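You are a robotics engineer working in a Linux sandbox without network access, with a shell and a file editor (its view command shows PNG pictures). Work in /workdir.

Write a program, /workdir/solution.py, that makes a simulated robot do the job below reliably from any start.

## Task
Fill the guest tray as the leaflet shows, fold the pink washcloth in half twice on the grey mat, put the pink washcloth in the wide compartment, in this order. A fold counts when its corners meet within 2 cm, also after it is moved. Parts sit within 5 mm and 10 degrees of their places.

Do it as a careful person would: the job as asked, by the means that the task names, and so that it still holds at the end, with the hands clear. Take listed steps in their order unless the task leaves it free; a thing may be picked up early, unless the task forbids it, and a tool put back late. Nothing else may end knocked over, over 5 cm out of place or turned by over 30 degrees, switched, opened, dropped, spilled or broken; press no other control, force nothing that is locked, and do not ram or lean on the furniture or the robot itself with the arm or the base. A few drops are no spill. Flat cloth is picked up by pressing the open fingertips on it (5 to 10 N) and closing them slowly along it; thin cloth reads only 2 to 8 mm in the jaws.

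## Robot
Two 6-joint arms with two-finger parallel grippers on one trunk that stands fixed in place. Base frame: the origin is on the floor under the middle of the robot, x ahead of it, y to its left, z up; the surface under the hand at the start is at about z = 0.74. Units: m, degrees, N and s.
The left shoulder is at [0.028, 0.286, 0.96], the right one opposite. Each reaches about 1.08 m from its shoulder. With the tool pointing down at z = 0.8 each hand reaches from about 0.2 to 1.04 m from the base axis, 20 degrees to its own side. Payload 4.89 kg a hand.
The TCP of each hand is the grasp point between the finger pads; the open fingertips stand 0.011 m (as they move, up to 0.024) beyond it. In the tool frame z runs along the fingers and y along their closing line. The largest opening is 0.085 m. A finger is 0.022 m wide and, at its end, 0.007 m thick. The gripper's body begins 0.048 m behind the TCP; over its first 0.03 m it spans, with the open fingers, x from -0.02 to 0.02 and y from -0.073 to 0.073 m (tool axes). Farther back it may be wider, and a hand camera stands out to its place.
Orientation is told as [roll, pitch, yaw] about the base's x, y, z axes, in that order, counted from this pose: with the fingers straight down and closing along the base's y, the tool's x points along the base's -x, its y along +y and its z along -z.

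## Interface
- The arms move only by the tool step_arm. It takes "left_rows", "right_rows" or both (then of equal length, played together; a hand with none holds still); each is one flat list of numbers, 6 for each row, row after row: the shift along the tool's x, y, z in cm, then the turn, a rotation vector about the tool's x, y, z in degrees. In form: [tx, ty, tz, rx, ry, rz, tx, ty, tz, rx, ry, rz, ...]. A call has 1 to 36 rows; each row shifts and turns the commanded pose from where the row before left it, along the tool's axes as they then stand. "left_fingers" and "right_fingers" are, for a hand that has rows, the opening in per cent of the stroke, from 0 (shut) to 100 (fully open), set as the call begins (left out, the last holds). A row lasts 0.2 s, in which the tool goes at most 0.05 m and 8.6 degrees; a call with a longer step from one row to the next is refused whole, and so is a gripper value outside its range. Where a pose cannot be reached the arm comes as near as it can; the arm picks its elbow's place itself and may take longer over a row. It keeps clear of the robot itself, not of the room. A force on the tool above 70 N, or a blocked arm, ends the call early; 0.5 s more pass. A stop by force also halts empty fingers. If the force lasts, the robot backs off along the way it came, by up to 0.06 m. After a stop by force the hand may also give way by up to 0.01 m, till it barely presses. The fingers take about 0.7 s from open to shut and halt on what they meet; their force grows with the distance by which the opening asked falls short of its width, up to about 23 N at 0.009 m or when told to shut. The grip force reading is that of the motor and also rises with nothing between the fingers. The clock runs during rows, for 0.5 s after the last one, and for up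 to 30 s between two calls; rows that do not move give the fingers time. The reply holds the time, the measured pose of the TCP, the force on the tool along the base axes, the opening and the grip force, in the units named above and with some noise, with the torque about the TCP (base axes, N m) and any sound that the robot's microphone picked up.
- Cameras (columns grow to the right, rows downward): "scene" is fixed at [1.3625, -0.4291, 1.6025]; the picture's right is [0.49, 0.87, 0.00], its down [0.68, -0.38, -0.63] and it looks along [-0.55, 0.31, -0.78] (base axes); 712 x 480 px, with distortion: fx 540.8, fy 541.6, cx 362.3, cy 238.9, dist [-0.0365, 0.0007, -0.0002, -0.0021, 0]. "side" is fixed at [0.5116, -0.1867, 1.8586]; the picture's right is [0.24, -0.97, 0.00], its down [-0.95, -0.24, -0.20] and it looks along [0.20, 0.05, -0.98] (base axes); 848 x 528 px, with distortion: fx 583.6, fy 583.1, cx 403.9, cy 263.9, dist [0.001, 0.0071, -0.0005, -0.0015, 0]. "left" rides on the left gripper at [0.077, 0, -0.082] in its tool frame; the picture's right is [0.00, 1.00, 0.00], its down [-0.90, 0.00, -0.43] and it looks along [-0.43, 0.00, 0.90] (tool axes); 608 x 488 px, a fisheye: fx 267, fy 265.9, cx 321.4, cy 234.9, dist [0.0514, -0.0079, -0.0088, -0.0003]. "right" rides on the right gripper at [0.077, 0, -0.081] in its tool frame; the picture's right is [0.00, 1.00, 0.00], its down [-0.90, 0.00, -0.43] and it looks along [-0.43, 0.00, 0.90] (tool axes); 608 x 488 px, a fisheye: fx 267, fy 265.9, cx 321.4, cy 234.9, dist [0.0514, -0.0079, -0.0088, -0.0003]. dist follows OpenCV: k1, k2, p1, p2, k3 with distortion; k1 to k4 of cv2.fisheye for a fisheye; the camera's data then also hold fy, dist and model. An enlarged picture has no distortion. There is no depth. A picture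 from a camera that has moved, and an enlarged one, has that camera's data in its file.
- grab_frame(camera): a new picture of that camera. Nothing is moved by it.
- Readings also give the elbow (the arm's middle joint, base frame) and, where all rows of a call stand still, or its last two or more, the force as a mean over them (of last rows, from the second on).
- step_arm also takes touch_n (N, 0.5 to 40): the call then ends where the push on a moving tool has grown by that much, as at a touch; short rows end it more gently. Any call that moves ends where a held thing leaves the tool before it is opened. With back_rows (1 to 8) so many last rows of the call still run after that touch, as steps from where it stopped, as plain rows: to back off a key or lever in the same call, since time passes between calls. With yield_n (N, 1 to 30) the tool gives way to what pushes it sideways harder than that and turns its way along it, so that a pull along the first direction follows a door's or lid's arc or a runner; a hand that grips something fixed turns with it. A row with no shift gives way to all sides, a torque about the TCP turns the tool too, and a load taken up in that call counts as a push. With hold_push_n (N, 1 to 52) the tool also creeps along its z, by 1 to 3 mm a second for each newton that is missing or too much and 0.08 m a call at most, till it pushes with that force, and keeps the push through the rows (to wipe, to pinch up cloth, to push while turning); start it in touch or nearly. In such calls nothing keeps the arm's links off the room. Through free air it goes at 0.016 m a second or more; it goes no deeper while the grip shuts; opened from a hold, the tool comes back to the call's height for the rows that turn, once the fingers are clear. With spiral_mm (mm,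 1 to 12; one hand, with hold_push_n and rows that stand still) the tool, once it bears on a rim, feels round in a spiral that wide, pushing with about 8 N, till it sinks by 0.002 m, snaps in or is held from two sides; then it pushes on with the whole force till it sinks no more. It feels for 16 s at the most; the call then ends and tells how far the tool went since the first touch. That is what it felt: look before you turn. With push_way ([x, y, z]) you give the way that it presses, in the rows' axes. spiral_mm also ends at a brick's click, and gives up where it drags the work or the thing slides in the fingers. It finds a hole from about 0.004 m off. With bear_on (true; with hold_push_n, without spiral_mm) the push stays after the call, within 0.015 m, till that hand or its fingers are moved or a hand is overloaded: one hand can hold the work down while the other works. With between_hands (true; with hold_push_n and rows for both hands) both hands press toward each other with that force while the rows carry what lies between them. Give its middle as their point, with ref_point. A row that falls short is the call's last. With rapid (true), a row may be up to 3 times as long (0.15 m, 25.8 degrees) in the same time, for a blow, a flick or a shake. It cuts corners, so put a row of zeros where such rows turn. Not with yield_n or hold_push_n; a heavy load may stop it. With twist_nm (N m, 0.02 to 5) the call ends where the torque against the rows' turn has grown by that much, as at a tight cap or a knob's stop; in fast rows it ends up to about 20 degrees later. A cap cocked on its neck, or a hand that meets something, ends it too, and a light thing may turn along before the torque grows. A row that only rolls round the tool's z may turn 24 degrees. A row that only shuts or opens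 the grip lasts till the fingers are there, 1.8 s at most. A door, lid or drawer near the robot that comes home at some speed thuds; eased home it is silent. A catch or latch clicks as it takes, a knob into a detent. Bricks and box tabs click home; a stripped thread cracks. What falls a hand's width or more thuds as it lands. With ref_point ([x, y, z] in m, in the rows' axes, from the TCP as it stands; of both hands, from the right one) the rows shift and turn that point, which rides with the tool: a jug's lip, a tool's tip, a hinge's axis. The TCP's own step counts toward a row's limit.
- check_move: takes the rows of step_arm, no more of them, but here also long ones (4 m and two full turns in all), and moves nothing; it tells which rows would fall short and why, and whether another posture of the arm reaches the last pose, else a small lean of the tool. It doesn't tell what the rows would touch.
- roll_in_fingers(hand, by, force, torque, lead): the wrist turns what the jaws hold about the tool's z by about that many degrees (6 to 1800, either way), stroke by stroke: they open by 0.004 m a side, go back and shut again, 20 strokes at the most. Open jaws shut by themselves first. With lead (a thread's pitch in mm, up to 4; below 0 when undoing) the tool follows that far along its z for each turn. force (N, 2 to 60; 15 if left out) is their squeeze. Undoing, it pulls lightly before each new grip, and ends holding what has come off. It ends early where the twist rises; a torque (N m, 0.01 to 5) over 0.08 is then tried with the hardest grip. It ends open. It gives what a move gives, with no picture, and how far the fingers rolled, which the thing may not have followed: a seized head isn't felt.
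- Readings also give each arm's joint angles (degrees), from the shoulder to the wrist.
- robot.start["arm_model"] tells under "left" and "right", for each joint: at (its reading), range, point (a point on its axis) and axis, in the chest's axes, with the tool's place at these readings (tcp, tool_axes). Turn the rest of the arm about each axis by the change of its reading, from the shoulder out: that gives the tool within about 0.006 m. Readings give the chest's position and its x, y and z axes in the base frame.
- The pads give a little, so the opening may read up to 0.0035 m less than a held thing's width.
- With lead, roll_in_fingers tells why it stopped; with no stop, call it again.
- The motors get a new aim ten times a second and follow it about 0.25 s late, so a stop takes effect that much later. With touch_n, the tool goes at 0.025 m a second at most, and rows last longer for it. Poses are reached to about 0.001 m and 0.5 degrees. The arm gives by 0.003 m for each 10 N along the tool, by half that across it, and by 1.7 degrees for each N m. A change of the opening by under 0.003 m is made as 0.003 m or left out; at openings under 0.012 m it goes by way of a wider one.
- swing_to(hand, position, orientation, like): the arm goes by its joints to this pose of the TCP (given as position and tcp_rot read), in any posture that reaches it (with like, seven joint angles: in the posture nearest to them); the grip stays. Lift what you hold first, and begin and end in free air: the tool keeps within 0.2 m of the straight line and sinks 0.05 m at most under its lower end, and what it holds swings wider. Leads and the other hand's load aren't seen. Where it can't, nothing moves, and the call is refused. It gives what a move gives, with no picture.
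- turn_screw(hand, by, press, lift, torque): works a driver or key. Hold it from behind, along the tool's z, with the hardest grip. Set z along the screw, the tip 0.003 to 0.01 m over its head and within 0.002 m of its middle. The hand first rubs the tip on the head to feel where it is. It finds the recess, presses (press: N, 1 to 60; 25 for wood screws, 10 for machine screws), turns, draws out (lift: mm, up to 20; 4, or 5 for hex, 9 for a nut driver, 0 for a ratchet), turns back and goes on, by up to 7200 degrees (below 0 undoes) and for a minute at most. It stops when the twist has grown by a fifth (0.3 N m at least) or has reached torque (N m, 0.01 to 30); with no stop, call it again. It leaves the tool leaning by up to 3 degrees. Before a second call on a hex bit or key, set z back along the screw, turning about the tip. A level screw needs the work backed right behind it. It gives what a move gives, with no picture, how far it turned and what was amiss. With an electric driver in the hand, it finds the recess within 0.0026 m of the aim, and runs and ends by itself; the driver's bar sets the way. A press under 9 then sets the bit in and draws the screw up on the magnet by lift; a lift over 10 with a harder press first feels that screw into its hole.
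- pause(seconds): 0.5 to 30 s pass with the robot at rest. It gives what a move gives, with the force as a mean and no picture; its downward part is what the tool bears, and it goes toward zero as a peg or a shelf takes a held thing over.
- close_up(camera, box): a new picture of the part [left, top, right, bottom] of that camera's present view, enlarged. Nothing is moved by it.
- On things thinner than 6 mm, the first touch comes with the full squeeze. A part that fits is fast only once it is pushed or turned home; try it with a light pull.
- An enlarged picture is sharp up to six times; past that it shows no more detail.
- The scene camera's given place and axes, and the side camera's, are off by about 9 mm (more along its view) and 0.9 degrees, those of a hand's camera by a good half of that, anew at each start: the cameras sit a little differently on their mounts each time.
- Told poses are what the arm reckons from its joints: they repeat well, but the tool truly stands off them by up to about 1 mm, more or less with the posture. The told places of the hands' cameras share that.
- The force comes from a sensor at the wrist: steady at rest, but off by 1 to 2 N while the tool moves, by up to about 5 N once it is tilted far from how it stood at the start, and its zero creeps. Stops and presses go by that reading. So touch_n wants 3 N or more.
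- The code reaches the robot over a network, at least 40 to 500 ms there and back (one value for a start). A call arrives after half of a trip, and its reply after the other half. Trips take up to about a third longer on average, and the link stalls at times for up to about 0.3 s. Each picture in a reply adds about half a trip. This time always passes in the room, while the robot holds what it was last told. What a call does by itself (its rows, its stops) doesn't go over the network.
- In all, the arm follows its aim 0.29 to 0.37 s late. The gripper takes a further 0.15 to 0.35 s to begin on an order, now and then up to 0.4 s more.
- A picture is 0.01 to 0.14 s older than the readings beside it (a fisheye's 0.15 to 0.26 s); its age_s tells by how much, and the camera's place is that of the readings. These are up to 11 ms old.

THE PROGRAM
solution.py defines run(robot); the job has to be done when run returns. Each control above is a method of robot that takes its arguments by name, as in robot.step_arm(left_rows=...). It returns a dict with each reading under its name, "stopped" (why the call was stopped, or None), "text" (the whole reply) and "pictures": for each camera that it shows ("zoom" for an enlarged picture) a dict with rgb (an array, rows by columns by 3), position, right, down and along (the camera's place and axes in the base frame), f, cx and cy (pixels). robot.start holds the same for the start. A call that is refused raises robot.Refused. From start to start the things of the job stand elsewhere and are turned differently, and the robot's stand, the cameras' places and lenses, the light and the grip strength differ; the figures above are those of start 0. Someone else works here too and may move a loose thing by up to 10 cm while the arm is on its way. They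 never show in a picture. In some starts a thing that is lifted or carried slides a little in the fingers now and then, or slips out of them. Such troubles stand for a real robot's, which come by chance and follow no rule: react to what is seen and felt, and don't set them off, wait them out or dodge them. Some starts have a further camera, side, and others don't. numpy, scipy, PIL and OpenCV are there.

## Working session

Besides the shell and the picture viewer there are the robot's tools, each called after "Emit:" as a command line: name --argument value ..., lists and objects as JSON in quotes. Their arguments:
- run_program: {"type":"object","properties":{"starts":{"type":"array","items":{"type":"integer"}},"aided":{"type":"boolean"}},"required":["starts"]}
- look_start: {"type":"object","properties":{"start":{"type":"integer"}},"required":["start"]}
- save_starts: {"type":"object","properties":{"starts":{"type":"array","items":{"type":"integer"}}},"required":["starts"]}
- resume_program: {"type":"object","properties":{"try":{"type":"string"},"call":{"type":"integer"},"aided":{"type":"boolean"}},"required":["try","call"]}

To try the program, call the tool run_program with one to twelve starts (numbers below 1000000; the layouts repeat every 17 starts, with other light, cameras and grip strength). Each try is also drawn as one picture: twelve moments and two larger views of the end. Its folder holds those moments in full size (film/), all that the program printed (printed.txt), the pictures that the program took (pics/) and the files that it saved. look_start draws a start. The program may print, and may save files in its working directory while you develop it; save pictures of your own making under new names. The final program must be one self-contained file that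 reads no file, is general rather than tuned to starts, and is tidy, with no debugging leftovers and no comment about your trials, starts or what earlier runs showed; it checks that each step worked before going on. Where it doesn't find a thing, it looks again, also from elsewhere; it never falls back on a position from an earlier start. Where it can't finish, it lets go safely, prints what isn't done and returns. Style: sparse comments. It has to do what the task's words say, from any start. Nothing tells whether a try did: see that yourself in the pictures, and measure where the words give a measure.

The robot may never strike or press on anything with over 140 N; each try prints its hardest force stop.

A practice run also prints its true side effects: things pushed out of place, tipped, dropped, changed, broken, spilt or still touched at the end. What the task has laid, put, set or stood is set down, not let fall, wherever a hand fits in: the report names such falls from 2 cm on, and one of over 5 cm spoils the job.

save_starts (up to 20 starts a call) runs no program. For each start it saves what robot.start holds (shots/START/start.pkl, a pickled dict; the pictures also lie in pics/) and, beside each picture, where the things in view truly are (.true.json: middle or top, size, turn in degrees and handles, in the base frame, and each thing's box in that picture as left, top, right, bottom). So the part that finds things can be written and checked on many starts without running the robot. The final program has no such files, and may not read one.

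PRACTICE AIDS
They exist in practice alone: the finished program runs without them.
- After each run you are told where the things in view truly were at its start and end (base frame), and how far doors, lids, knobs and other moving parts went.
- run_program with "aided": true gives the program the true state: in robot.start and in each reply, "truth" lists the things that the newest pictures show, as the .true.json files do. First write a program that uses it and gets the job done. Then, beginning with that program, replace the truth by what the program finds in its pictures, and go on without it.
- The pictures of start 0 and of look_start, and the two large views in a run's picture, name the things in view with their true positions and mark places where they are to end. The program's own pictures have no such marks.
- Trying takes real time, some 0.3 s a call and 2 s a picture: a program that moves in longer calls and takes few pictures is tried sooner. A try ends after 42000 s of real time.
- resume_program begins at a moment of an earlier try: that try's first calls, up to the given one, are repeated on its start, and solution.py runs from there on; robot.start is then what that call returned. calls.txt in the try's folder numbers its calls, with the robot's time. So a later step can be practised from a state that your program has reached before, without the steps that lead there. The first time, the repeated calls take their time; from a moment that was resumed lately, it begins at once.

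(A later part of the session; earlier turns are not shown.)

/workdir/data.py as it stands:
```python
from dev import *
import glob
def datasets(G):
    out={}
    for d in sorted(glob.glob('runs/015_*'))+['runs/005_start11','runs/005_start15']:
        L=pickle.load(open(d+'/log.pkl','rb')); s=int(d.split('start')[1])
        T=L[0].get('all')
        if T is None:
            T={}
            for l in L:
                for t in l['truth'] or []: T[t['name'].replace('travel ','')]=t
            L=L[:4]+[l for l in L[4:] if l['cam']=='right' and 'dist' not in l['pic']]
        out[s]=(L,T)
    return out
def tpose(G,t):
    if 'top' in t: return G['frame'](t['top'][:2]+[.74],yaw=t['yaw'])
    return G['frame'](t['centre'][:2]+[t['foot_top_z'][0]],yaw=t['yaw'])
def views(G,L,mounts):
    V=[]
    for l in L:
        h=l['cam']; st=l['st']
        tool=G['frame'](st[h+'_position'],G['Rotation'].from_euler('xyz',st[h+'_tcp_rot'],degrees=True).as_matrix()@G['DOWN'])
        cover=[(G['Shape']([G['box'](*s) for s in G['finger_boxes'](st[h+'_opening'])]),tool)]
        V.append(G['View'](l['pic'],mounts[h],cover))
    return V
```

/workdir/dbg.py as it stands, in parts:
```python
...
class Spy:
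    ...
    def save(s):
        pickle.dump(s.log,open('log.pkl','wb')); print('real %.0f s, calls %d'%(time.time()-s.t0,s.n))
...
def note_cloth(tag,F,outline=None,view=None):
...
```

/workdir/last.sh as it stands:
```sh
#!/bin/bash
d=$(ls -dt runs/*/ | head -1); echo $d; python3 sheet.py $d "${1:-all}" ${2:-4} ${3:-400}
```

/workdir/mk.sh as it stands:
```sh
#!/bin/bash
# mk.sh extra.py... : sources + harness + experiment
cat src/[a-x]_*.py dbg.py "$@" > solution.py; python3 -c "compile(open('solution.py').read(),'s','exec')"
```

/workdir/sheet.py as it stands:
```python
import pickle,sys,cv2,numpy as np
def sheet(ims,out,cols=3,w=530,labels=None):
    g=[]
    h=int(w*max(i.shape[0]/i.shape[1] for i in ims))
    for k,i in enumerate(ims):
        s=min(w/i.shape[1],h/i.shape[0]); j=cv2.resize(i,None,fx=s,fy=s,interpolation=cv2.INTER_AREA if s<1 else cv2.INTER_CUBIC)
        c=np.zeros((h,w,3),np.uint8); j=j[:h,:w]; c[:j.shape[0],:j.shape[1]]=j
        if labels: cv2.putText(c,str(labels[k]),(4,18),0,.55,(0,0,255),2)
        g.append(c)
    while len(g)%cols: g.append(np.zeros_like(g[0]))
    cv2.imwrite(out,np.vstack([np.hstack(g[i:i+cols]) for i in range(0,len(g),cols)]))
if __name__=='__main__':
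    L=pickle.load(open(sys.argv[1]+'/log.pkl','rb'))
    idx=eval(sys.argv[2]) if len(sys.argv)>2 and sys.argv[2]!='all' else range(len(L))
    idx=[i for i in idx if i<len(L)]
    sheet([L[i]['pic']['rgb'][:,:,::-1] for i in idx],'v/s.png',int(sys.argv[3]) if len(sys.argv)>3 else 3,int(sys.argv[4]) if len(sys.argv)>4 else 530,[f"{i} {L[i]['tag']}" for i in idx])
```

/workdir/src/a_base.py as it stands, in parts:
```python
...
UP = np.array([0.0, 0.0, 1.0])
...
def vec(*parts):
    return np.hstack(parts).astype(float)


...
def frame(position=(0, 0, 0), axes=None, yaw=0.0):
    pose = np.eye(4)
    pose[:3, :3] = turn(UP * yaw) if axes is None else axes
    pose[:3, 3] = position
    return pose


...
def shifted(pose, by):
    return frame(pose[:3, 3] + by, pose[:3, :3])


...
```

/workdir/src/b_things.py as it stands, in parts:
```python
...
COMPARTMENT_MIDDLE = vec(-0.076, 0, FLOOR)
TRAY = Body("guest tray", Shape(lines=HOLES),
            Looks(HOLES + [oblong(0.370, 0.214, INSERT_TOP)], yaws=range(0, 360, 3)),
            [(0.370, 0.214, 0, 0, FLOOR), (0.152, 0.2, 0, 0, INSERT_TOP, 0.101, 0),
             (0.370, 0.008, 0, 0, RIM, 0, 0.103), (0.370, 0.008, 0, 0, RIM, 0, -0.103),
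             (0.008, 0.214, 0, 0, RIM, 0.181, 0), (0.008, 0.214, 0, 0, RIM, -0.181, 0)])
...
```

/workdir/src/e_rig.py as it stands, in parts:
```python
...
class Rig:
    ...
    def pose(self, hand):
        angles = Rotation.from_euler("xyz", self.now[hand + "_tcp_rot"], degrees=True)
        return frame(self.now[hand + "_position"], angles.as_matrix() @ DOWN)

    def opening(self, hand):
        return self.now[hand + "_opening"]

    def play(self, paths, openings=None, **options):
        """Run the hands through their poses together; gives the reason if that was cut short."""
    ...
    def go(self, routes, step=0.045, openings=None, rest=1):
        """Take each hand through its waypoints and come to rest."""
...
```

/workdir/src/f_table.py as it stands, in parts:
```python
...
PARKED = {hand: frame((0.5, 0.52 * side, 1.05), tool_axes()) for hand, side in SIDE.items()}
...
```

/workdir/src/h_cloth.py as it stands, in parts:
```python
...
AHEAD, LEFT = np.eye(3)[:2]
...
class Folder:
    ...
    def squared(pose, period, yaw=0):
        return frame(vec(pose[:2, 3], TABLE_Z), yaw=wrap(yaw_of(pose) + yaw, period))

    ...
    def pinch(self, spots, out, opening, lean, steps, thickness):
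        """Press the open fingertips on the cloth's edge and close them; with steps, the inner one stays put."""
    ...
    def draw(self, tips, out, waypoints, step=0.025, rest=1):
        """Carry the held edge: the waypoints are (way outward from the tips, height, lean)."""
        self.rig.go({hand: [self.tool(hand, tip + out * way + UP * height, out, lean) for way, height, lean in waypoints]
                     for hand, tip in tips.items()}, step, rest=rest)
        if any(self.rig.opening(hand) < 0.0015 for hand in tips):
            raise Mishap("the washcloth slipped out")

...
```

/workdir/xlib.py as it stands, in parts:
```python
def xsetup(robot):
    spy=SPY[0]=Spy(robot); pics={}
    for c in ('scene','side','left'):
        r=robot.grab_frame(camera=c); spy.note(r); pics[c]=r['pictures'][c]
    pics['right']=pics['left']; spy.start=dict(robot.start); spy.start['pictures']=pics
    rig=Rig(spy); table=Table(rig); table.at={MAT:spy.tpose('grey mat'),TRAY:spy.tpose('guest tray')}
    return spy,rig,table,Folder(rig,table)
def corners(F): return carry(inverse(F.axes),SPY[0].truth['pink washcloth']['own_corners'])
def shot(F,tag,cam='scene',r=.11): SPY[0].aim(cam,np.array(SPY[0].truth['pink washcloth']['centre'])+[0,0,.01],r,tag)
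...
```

```bash
cd /workdir
cat > x3.py <<'E'

def unpinch(F,h,out,opening,steps=3):
    rig=F.rig; w=np.linspace(rig.opening(h),opening,steps+1)
    for a,b in zip(w,w[1:]):
        rig.play({h:[shifted(rig.pose(h),F.axes[:3,:3]@out*(b-a)/2)]*2},{h:b}); note_cloth('opening',F)
def run(robot):
    spy,rig,table,F=xsetup(robot); h='right'; note_cloth('start',F); out=-LEFT
    try:
        c=corners(F); m=c.mean(0); opening=.062; depth=.048
        spot=vec(m[0]-.05,c[:,1].min()+.005+depth-opening/2,.010)
        rig.go({'left':[PARKED['left']]})
        F.pinch({h:spot},out,opening,12,4,(.004,.03))
        tips={h:spot*[1,1,0]}
        F.draw(tips,out,[(-.045,.09,12),(-.06,.17,15)]); note_cloth('up',F)
        F.axes=F.squared(table.at[TRAY]@frame(COMPARTMENT_MIDDLE),180,90); tips={h:LEFT*-.013}; out=-AHEAD
        F.draw(tips,out,[(-.09,.17,20)],.03)
        F.draw(tips,out,[(-.09,.125,20),(-.045,.10,15)],.02); note_cloth('mid',F)
        F.draw(tips,out,[(-.005,.065,12),(.015,.03,12)],.015); note_cloth('mid',F)
        F.draw(tips,out,[(.028,.017,12)],.01); note_cloth('down',F); shot(F,'down')
        unpinch(F,h,out,.056); shot(F,'open')
        rig.go({h:[shifted(rig.pose(h),UP*.1)]},.02); note_cloth('away',F)
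    except Trouble as e: print('TROUBLE',e)
    finally: spy.save()
E
./mk.sh xlib.py x3.py && echo ok
```

```text
ok
```

Emit:
resume_program --try "012_start8" --call 61 --aided true

```text
start 8: the program ran to its end; ended at 196 s after 23 calls; force stops 0; side effects: none; picture: runs/022_start8/film.png
truly, at the start (base frame, m): guest tray middle [0.918, -0.223, 0.754], turned -92.0 degrees; travel shampoo bottle middle [0.621, 0.12, 0.781], turned 113.0 degrees; travel conditioner bottle middle [0.627, 0.25, 0.781], turned -33.0 degrees; travel lotion bottle middle [0.68, 0.143, 0.781], turned 32.0 degrees; nail brush middle [0.683, -0.293, 0.754], turned -7.0 degrees; lip balm middle [0.787, 0.379, 0.768], turned 23.0 degrees; rinsing cup middle [0.655, 0.028, 0.778], turned -124.0 degrees; soap dish middle [0.71, -0.08, 0.751], turned -65.0 degrees; guest soap middle [0.678, -0.185, 0.751], turned -71.0 degrees; cup lid middle [0.742, -0.428, 0.753], turned -1.0 degrees; pink washcloth middle [0.884, 0.182, 0.746], its own corners [[0.745, 0.312, 0.746], [0.751, 0.053, 0.746], [1.014, 0.056, 0.746], [1.007, 0.316, 0.746]], 100% lying open; grey mat top [0.885, 0.195, 0.743], turned -90.0 degrees; wide compartment top [0.92, -0.147, 0.746], turned -92.0 degrees
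truly, at the end (base frame, m): guest tray middle [0.918, -0.223, 0.754], turned -92.0 degrees; travel shampoo bottle middle [0.704, 0.54, 0.781], turned 114.0 degrees; travel conditioner bottle middle [0.856, 0.541, 0.781], turned -33.0 degrees; travel lotion bottle middle [0.78, 0.54, 0.781], turned 32.0 degrees; nail brush middle [0.683, -0.293, 0.754], turned -7.0 degrees; lip balm middle [0.929, 0.54, 0.768], turned 23.0 degrees; rinsing cup middle [0.629, 0.54, 0.778], turned -125.0 degrees; soap dish middle [0.71, -0.08, 0.751], turned -65.0 degrees; guest soap middle [0.678, -0.185, 0.751], turned -71.0 degrees; cup lid middle [0.742, -0.428, 0.753], turned -1.0 degrees; pink washcloth middle [0.915, -0.15, 0.759], its own corners [[0.848, -0.212, 0.759], [0.854, -0.206, 0.754], [0.853, -0.207, 0.749], [0.861, -0.212, 0.769]], 27% lying open; grey mat top [0.885, 0.195, 0.743], turned -90.0 degrees; wide compartment top [0.92, -0.147, 0.746], turned -92.0 degrees; leaflet middle [1.15, -0.106, 0.873], turned -89.0 degrees
[0] t149 start (1 -120 16) (2 -105 12) (1 -114 6) (-1 -105 24) top 39 SPREAD 15 l(-185 205 187) w45.1 F[0, 0, 0] r(-184 -395 156) w40.3 F[0, 1, 0]
[3] t161 press (1 -119 16) (2 -104 12) (1 -114 6) (-3 -105 25) top 38 SPREAD 15 r(-52 -98 9) w62.6 F[-2, -2, 7]
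[8] t170 shut (-6 -95 43) (-4 -89 38) (-16 -106 17) (-12 -58 60) top 60 SPREAD 48 r(-50 -71 12) w15.0 F[2, 0, 8]
[9] t173 up (-4 -63 186) (-2 -58 183) (-13 -72 173) (-9 -34 210) top 209 SPREAD 38 r(-50 -38 164) w14.7 F[0, 1, -1]
[11] t181 mid (11 -53 121) (18 -50 116) (10 -41 96) (43 -63 135) top 136 SPREAD 39 r(45 -12 101) w11.2 F[0, 0, 0]
[12] t185 mid (-49 -55 53) (-42 -51 48) (-50 -42 26) (-19 -64 65) top 65 SPREAD 37 r(-15 -14 30) w11.2 F[0, 0, 2]
[13] t187 down (-62 -53 40) (-55 -50 35) (-59 -45 9) (-34 -61 55) top 55 SPREAD 30 r(-28 -13 19) w11.5 F[2, 0, 3]
[15] t189 opening (-68 -59 27) (-62 -54 24) (-65 -55 9) (-49 -62 46) top 46 SPREAD 19 r(-36 -12 17) w26.2 F[0, 1, 2]
[16] t190 opening (-68 -66 18) (-64 -60 14) (-64 -61 9) (-54 -66 33) top 43 SPREAD 14 r(-43 -13 18) w41.6 F[1, 0, 0]
[17] t192 opening (-70 -67 19) (-65 -61 14) (-66 -62 9) (-57 -67 29) top 43 SPREAD 13 r(-52 -13 21) w56.7 F[0, 0, -1]
[20] t195 away (-70 -67 19) (-65 -61 14) (-66 -62 9) (-57 -67 29) top 43 SPREAD 13 r(-52 -13 121) w56.7 F[0, 0, 0]
real 233 s, calls 20
```

```bash
cd /workdir
./last.sh
```

```text
runs/022_start8/
```

View /workdir/v/s.png

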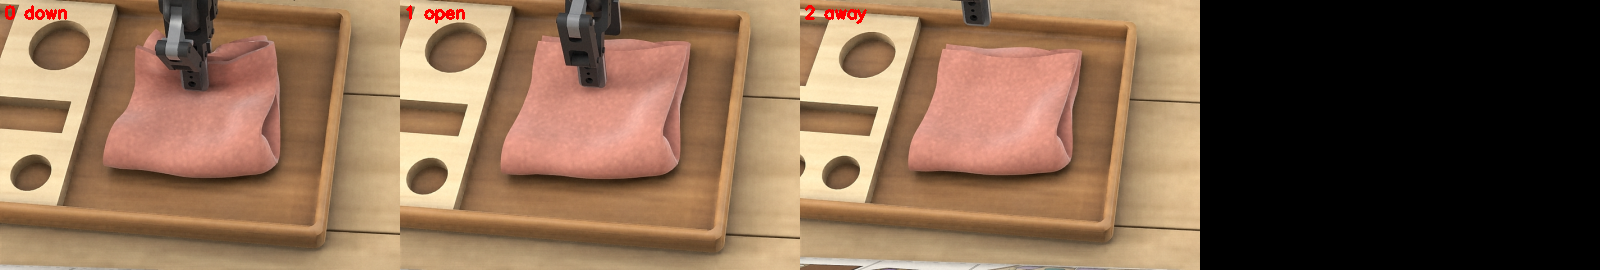

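```bash
cd /workdir && sed -n '/STATE filled/,$p' runs/017_start35/printed.txt; grep -h "start\|away\|shut" runs/012_start8/printed.txt runs/010_start8/printed.txt runs/009_start8/printed.txt | cut -c1-220 | head -20
```

```text
STATE filled call 245
[247] t433 survey (-129 121 6) (-130 -138 6) (133 -141 6) (133 119 6) top 9 est (-127 121) (-125 -136) (134 -126) (133 119)
[249] t443 press (-129 121 6) (-129 -138 6) (133 -141 6) (133 119 6) top 9 l(-112 101 5) w40.5 F[-2, 0, 6] r(-115 -115 4) w40.8 F[-2, -2, 7]
[250] t445 shut (-112 120 8) (-112 -136 9) (123 -141 6) (120 119 6) top 20 l(-110 101 5) w4.8 F[3, -1, 9] r(-111 -114 5) w4.5 F[5, 1, 7]
[251] t449 dragged (-196 136 120) (-197 -120 119) (-10 -128 6) (-10 132 6) top 130 l(-195 116 117) w4.5 F[0, -1, -1] r(-196 -100 115) w4.5 F[0, 0, -1]
[252] t449 far (-196 136 120) (-197 -120 119) (-10 -128 6) (-10 132 6) top 130 est (-9 133)
[253] t449 far (-196 136 120) (-197 -120 119) (-10 -128 6) (-10 132 6) top 130 est (-10 -125)
[255] t454 open (-39 109 51) (-14 -137 18) (-9 -128 6) (-13 132 6) top 51 l(-46 103 26) w40.5 F[0, -1, 0] r(-46 -113 27) w40.5 F[-2, -1, 0]
[257] t456 away (-3 119 16) (-14 -137 18) (-9 -128 6) (-13 132 6) top 20 l(-32 103 102) w40.5 F[0, -1, 0] r(-32 -112 102) w40.5 F[-1, -1, -1]
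STATE fold1 call 257
[259] t462 survey (-3 119 16) (-14 -137 18) (-9 -128 6) (-13 132 6) top 20 est (-133 123) (-134 -134) (-9 -136) (-2 122)
[261] t469 press (-3 119 15) (-14 -137 18) (-9 -128 6) (-13 132 6) top 20 l(-62 110 7) w45.6 F[-2, 2, 7]
[266] t476 shut (-9 109 36) (-14 -137 18) (-9 -128 6) (-36 120 6) top 37 l(-61 92 8) w7.5 F[-1, 3, 8]
[267] t478 dragged (-9 112 45) (-11 -128 18) (-7 -121 6) (-37 127 12) top 47 l(-63 100 18) w6.9 F[0, -1, -1]
[269] t481 right (-7 2 148) (-11 -128 18) (-7 -121 6) (-36 43 117) top 148 est (-11 -125)
[271] t485 open (-19 -112 56) (-11 -128 17) (-7 -121 6) (-29 -101 61) top 61 SPREAD 32 l(-72 -84 40) w44.7 F[0, 0, 0]
[273] t487 away (-19 -137 16) (-10 -128 15) (-7 -121 6) (-29 -130 28) top 34 SPREAD 23 l(-71 -103 122) w44.7 F[0, 0, -1]
STATE fold2 call 273
[277] t496 survey (-19 -137 16) (-10 -128 15) (-7 -121 6) (-29 -130 28) top 34 SPREAD 23 est (-132 0) (-139 -128) (-19 -134) (4 -1)
[279] t503 press (-20 -137 16) (-10 -128 15) (-7 -121 6) (-31 -129 28) top 34 SPREAD 25 r(-69 -112 10) w62.7 F[-2, -4, 4]
[284] t511 shut (-33 -105 56) (-31 -122 13) (-21 -117 8) (-33 -88 59) top 59 SPREAD 34 r(-68 -84 13) w13.2 F[-1, -1, 8]
[285] t515 up (-42 -62 216) (-32 -88 175) (-24 -84 173) (-44 -46 216) top 215 SPREAD 43 r(-70 -52 164) w12.3 F[-1, -1, -1]
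[287] t523 down (-53 -49 60) (-54 -53 28) (-51 -56 24) (-39 -53 75) top 74 SPREAD 15 r(-20 -13 35) w11.7 F[-2, -1, 0]
[288] t525 open (-63 -59 54) (-63 -55 28) (-65 -49 19) (-50 -56 63) top 65 SPREAD 16 r(-21 -13 35) w34.8 F[-2, -1, 0]
[290] t528 away (-75 -60 21) (-84 -64 15) (-73 -68 9) (-63 -56 29) top 37 SPREAD 22 r(-60 -13 122) w34.5 F[-1, -1, -1]
[292] t534 survey (-75 -60 21) (-84 -64 15) (-73 -68 9) (-63 -56 29) top 37 SPREAD 22 est (-74 66) (-83 -61) (58 -78) (61 57)
real 1271 s, calls 292
shut    t135 w 9.1 40.3 F [0.3, -0.6, 7.4] [0.5, 0.8, 0.0] z 0.7717 0.9187 (874 285 790) (884 57 760) (885 48 746) (868 292 779) 0.79 0.5 
away    t149 w 45.1 40.3 F [0.0, 0.0, -0.4] [0.3, 0.8, 0.0] z 0.9492 0.9185 (886 75 756) (887 90 752) (886 81 746) (884 90 764) 0.779 0.28 spread 15
shut    t168 w 45.1 13.6 F [-0.1, 0.2, -0.2] [-0.3, -1.4, 7.6] z 0.9494 0.7758 (871 98 783) (876 106 780) (866 95 755) (876 134 798) 0.798 0.23 spread 40
away    t185 w 45.1 50.0 F [-0.1, -0.4, 0.2] [0.3, 0.3, -0.4] z 0.9492 0.8728 (843 -203 760) (842 -200 754) (839 -201 749) (862 -205 767) 0.783 0.28 spread 23
shut    t134 w 8.8 40.3 F [-0.2, -0.3, 7.6] [0.2, 0.8, 0.0] z 0.7719 0.9187 (876 284 788) (884 57 760) (885 48 746) (870 292 778) 0.788 0.5 
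away    t146 w 45.1 40.3 F [-0.4, 0.2, -0.4] [-0.1, 1.0, -0.5] z 0.8842 0.9184 (884 35 754) (887 57 752) (885 48 746) (883 49 763) 0.776 0.28 spread 22
away t 118.8 open 0.0403 0.0403 F [0.7, -0.1, 0.7] [0.7, 0.6, 0.0] z 0.8502 0.919 corners [[885, 306, 760], [884, 57, 760], [885, 48, 746], [885, 307, 746]] 0.761 0.53
away t 139.7 open 0.0448 0.0403 F [-0.2, 0.6, -0.4] [-0.6, 0.1, -0.3] z 0.8837 0.9188 corners [[883, 28, 743], [889, 69, 756], [885, 48, 746], [884, 71, 765]] 0.807 0.3
```

```bash
cd /workdir && sed -n '1,/STATE filled/p' runs/017_start35/printed.txt | cut -c1-130; cat ov.py | head -50
```

```text
survey 18 34.0 [] mat err [ 0.8 -0. ]
STATE survey call 18
[20] t44 brush review 0.006 err  4.5 -1.9 -0.1 yaw -2.3 lean 0.0/0 z 0.74 
[24] t49 brush at 0.772 err  0.3  0.5 -0.1 yaw -0.0 lean 0.0/0 z 0.74 
[26] t52 brush gripped 0.023  
[29] t58 brush held 0.654 err -0.2  0.9 -0.7 yaw 0.3 lean 0.4/0 z 0.846 
[31] t60 brush held 0.784 err  0.4  0.7 -0.1 yaw -0.1 lean 0.3/0 z 0.766 
[31] t60 tray tray 1.000 err  0.7  1.3 -0.5 yaw 0.0 lean 0.0/0 z 0.74 
   [33] stopped: stopped in row 11 (right hand): the force on the tool changed by as much as was asked; the commanded pose now lie
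[33] t64 brush down 0.000  
[36] t68 brush seated 0.758 err  0.2  1.7  2.2 yaw 0.1 lean 1.6/0 z 0.746 
[38] t72 dish review 0.001 err -0.5  0.7  0.0 yaw 0.1 lean 0.0/0 z 0.74 
[42] t77 dish at 0.793 err  0.6  1.1 -0.7 yaw 0.0 lean 0.0/0 z 0.74 
[44] t80 dish gripped 0.054  
[47] t85 dish held 0.663 err  1.1  0.4 -1.3 yaw 0.2 lean 0.7/0 z 0.847 
[49] t88 dish held 0.616 err  1.4  0.8 -1.4 yaw 0.3 lean 0.3/0 z 0.767 
[49] t88 tray tray 0.981 err  0.6  1.3 -0.4 yaw 0.0 lean 0.0/0 z 0.74 
   [51] stopped: stopped in row 5 (right hand): the force on the tool changed by as much as was asked; the commanded pose now lies
[51] t90 dish down 0.013  
   [52] stopped: stopped in row 3 (right hand): it sank and bears again, or is held from two sides; the commanded pose is now the 
[52] t96 dish spiral -0.001  
[55] t100 dish seated 0.655 err -0.2  0.6 -0.0 yaw 0.2 lean 0.6/0 z 0.746 
[57] t102 soap review 0.006 err -0.3  0.2 -0.1 yaw -0.3 lean 0.0/0 z 0.74 
[61] t107 soap at 0.393 err 52.8 59.4  1.3 yaw 4.1 lean 0.0/0 z 0.74 
[63] t110 soap gripped 0.032  
guest soap: the guest soap was not gripped
[67] t115 soap review 0.080 err  0.2  0.3 -0.1 yaw -0.2 lean 0.0/0 z 0.74 
[69] t117 soap review 0.000 err -0.1  0.3 -0.1 yaw -0.2 lean 0.0/0 z 0.74 
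[73] t122 soap at 1.000 err  1.0  0.1 -0.6 yaw -0.4 lean 0.0/0 z 0.74 
[75] t125 soap gripped 0.042  
[78] t130 soap held 0.974 err -0.1  0.2 -0.7 yaw -0.1 lean 0.6/0 z 0.847 
[80] t132 soap held 0.965 err  0.9  1.1 -1.3 yaw -0.1 lean 0.4/0 z 0.774 
[80] t132 tray tray 0.934 err  0.3  0.8 -0.5 yaw 0.0 lean 0.0/0 z 0.74 
[82] t136 soap down -0.000  
[85] t140 soap seated 0.979 err  0.3  1.1 -0.0 yaw 0.4 lean 0.1/0 z 0.758 
[87] t145 balm review 0.002 err -0.3 -0.2  0.0 lean 0.0/0 z 0.74 
[91] t150 balm at 1.000 err -0.7  0.4  0.3 lean 0.0/0 z 0.74 
[93] t153 balm gripped 0.017  
[96] t159 balm held 0.789 err  0.1  0.3  0.3 lean 0.3/0 z 0.845 
[98] t162 balm held 1.000 err  0.7  0.4 -0.7 lean 0.9/0 z 0.766 
[98] t162 tray tray 0.989 err -0.0  0.5 -0.4 yaw 0.1 lean 0.0/0 z 0.74 
   [100] stopped: stopped in row 11 (right hand): the force on the tool changed by as much as was asked; the commanded pose now li
[100] t166 balm down 0.000  
[103] t170 balm seated 0.766 err  0.4  0.5  0.0 lean 0.4/0 z 0.746 
[105] t175 cup review 0.000 err  0.2  0.3 -0.6 lean 0.0/0 z 0.74 
[109] t180 cup at 0.715 err  0.7  1.3 -1.2 lean 0.0/0 z 0.74 
[111] t183 cup gripped 0.054  
[114] t188 cup held 0.649 err -0.5  0.9 -0.8 lean 0.5/0 z 0.846 
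[116] t191 cup held 0.721 err  0.9  1.0 -0.6 lean 0.1/0 z 0.766 
[116] t191 tray tray 0.982 err -0.2  0.9 -0.8 yaw 0.1 lean 0.0/0 z 0.74 
[118] t195 cup down -0.000  
[121] t199 cup seated 0.514 err -0.8  0.4  0.6 lean 0.5/0 z 0.746 
[123] t203 lid review 0.001 err -0.1  0.6  0.5 lean 0.0/0 z 0.74 
[127] t208 lid at 0.901 err  1.0  0.7 -0.1 lean 0.0/0 z 0.74 
[129] t210 lid gripped 0.017  
[132] t215 lid held 0.957 err -0.2  0.4  0.2 lean 0.5/0 z 0.847 
[134] t218 lid held 0.836 err  0.4  1.1 -0.2 lean 0.1/0 z 0.827 
[134] t218 tray tray 0.951 err  0.1  0.5 -0.7 yaw 0.1 lean 0.0/0 z 0.74 
[136] t221 lid down -0.001  
[139] t225 lid seated 0.760 err  0.2  1.1 -0.7 lean 1.1/0 z 0.814 
[141] t229 lotio review 0.000 err -0.0 -0.5  0.0 lean 0.0/0 z 0.74 
[145] t235 lotio at 0.887 err  0.1  0.2 -0.1 lean 0.0/0 z 0.74 
[147] t238 lotio gripped 0.029  
[150] t245 lotio held 0.788 err -1.6  0.6  1.1 lean 1.7/0 z 0.865 
[152] t247 lotio held 0.854 err -0.6  1.2  1.4 lean 0.3/1 z 0.764 
[152] t247 tray tray 0.947 err -0.0  0.7 -0.5 yaw 0.1 lean 0.0/0 z 0.74 
   [154] stopped: stopped in row 12 (right hand): the force on the tool changed by as much as was asked; the commanded pose now li
[154] t252 lotio down 0.002  
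[157] t256 lotio seated 0.392 err  0.7 -0.6 -2.8 lean 0.3/0 z 0.746 
[159] t261 condi review 0.001 err -0.2  0.4  0.0 lean 0.0/0 z 0.74 
[163] t267 condi at 0.869 err  0.1  1.3 -0.1 lean 0.0/0 z 0.74 
[165] t270 condi gripped 0.030  
[168] t276 condi held 0.783 err  0.7 -0.0 -1.9 lean 2.2/2 z 0.865 
[170] t279 condi held 0.901 err  0.3  0.4 -0.1 lean 0.7/0 z 0.767 
[170] t279 tray tray 0.995 err -0.1  0.7 -0.7 yaw 0.1 lean 0.0/0 z 0.74 
   [172] stopped: stopped in row 11 (right hand): the force on the tool changed by as much as was asked; the commanded pose now li
[172] t283 condi down 0.000  
[175] t287 condi seated 0.861 err  0.1  1.2  0.0 lean 0.1/0 z 0.746 
[177] t292 shamp review 0.000 err -0.9  0.1  0.0 lean 0.0/0 z 0.74 
[181] t299 shamp at 0.903 err -0.7  0.8 -0.3 lean 0.0/0 z 0.74 
[183] t302 shamp gripped 0.030  
[186] t309 shamp held 0.777 err  0.4  1.1 -0.7 lean 4.5/4 z 0.864 
[188] t312 shamp held 0.767 err  0.5  0.5 -0.4 lean 0.3/0 z 0.866 
   [190] stopped: stopped in row 9 (right hand): the force on the tool changed by as much as was asked; the commanded pose now lie
[194] t323 shamp review 0.001 err -0.1  0.5  0.0 lean 0.0/0 z 0.74 
[198] t331 shamp at 0.918 err  0.1  1.1 -0.1 lean 0.0/0 z 0.74 
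[200] t334 shamp gripped 0.030  
[203] t340 shamp held 0.766 err  0.1  0.4  0.2 lean 5.2/5 z 0.864 
[205] t343 shamp held 0.788 err  0.0  0.6 -0.1 lean 0.2/1 z 0.865 
   [207] stopped: stopped in row 9 (right hand): the force on the tool changed by as much as was asked; the commanded pose now lie
[211] t356 shamp review 0.001 err -0.7  0.3  0.0 lean 0.0/0 z 0.74 
[215] t362 shamp at 0.925 err  0.1  0.8 -0.2 lean 0.0/0 z 0.74 
[217] t364 shamp gripped 0.030  
[220] t370 shamp held 0.781 err  0.2  0.6  0.0 lean 5.0/5 z 0.864 
[222] t373 shamp held 0.762 err  0.5  0.8 -0.6 lean 0.2/1 z 0.866 
   [224] stopped: stopped in row 9 (right hand): the force on the tool changed by as much as was asked; the commanded pose now lie
[228] t386 shamp review 0.002 err -0.5 -0.3  0.0 lean 0.0/0 z 0.74 
[232] t392 shamp at 0.918 err  0.4  0.4 -0.3 lean 0.0/0 z 0.74 
[234] t394 shamp gripped 0.030  
[237] t400 shamp held 0.781 err  0.5  1.3 -1.5 lean 4.8/5 z 0.864 
[239] t403 shamp held 0.865 err -0.2  1.2  0.0 lean 0.8/0 z 0.767 
[239] t403 tray tray 0.887 err -0.3 -0.9 -0.2 yaw 0.1 lean 0.0/0 z 0.74 
   [241] stopped: stopped in row 6 (right hand): the force on the tool changed by as much as was asked; the commanded pose now lie
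[241] t406 shamp down 0.012  
[242] t424 shamp spiral -0.000  
[245] t429 shamp seated 0.887 err -0.1  0.6 -0.1 lean 0.1/0 z 0.746 
STATE filled call 245
# ov.py rundir "idx expr" cols w : overlay noted poses
from data import *
G=load_src(*'abcde'); globals().update(G)
def load(d):
    L=pickle.load(open(d+'/log.pkl','rb')); return L
def view_of(l):
    c=Camera(); c.mount=l.get('mount',np.zeros(6)).copy(); c.wood=l.get('wood',np.zeros(3))
    return views(G,[l],{l['cam']:c})[0] if l['cam'] in SIDE else View(l['pic'],c)
BY={b.name:b for b in [TRAY,MAT]+LEAFLET_ORDER}
if __name__=='__main__':
    L=load(sys.argv[1])
    if len(sys.argv)<3:
        print(' | '.join('%d %s'%(i,l['tag']+' '+(l['over'][0][0].split()[-1] if 'over' in l else '')) for i,l in enumerate(L))); sys.exit()
    idx=eval(sys.argv[2])
    ims=[draw(G,view_of(L[i]),[(BY[n].shape,p) for n,p in L[i].get('over',[]) if n in BY],1 if L[i]['pic']['rgb'].shape[1]>700 else 2) for i in idx]
    sheet(ims,'v/s.png',int(sys.argv[3]),int(sys.argv[4]),[str(i)+L[i]['tag'] for i in idx])
```

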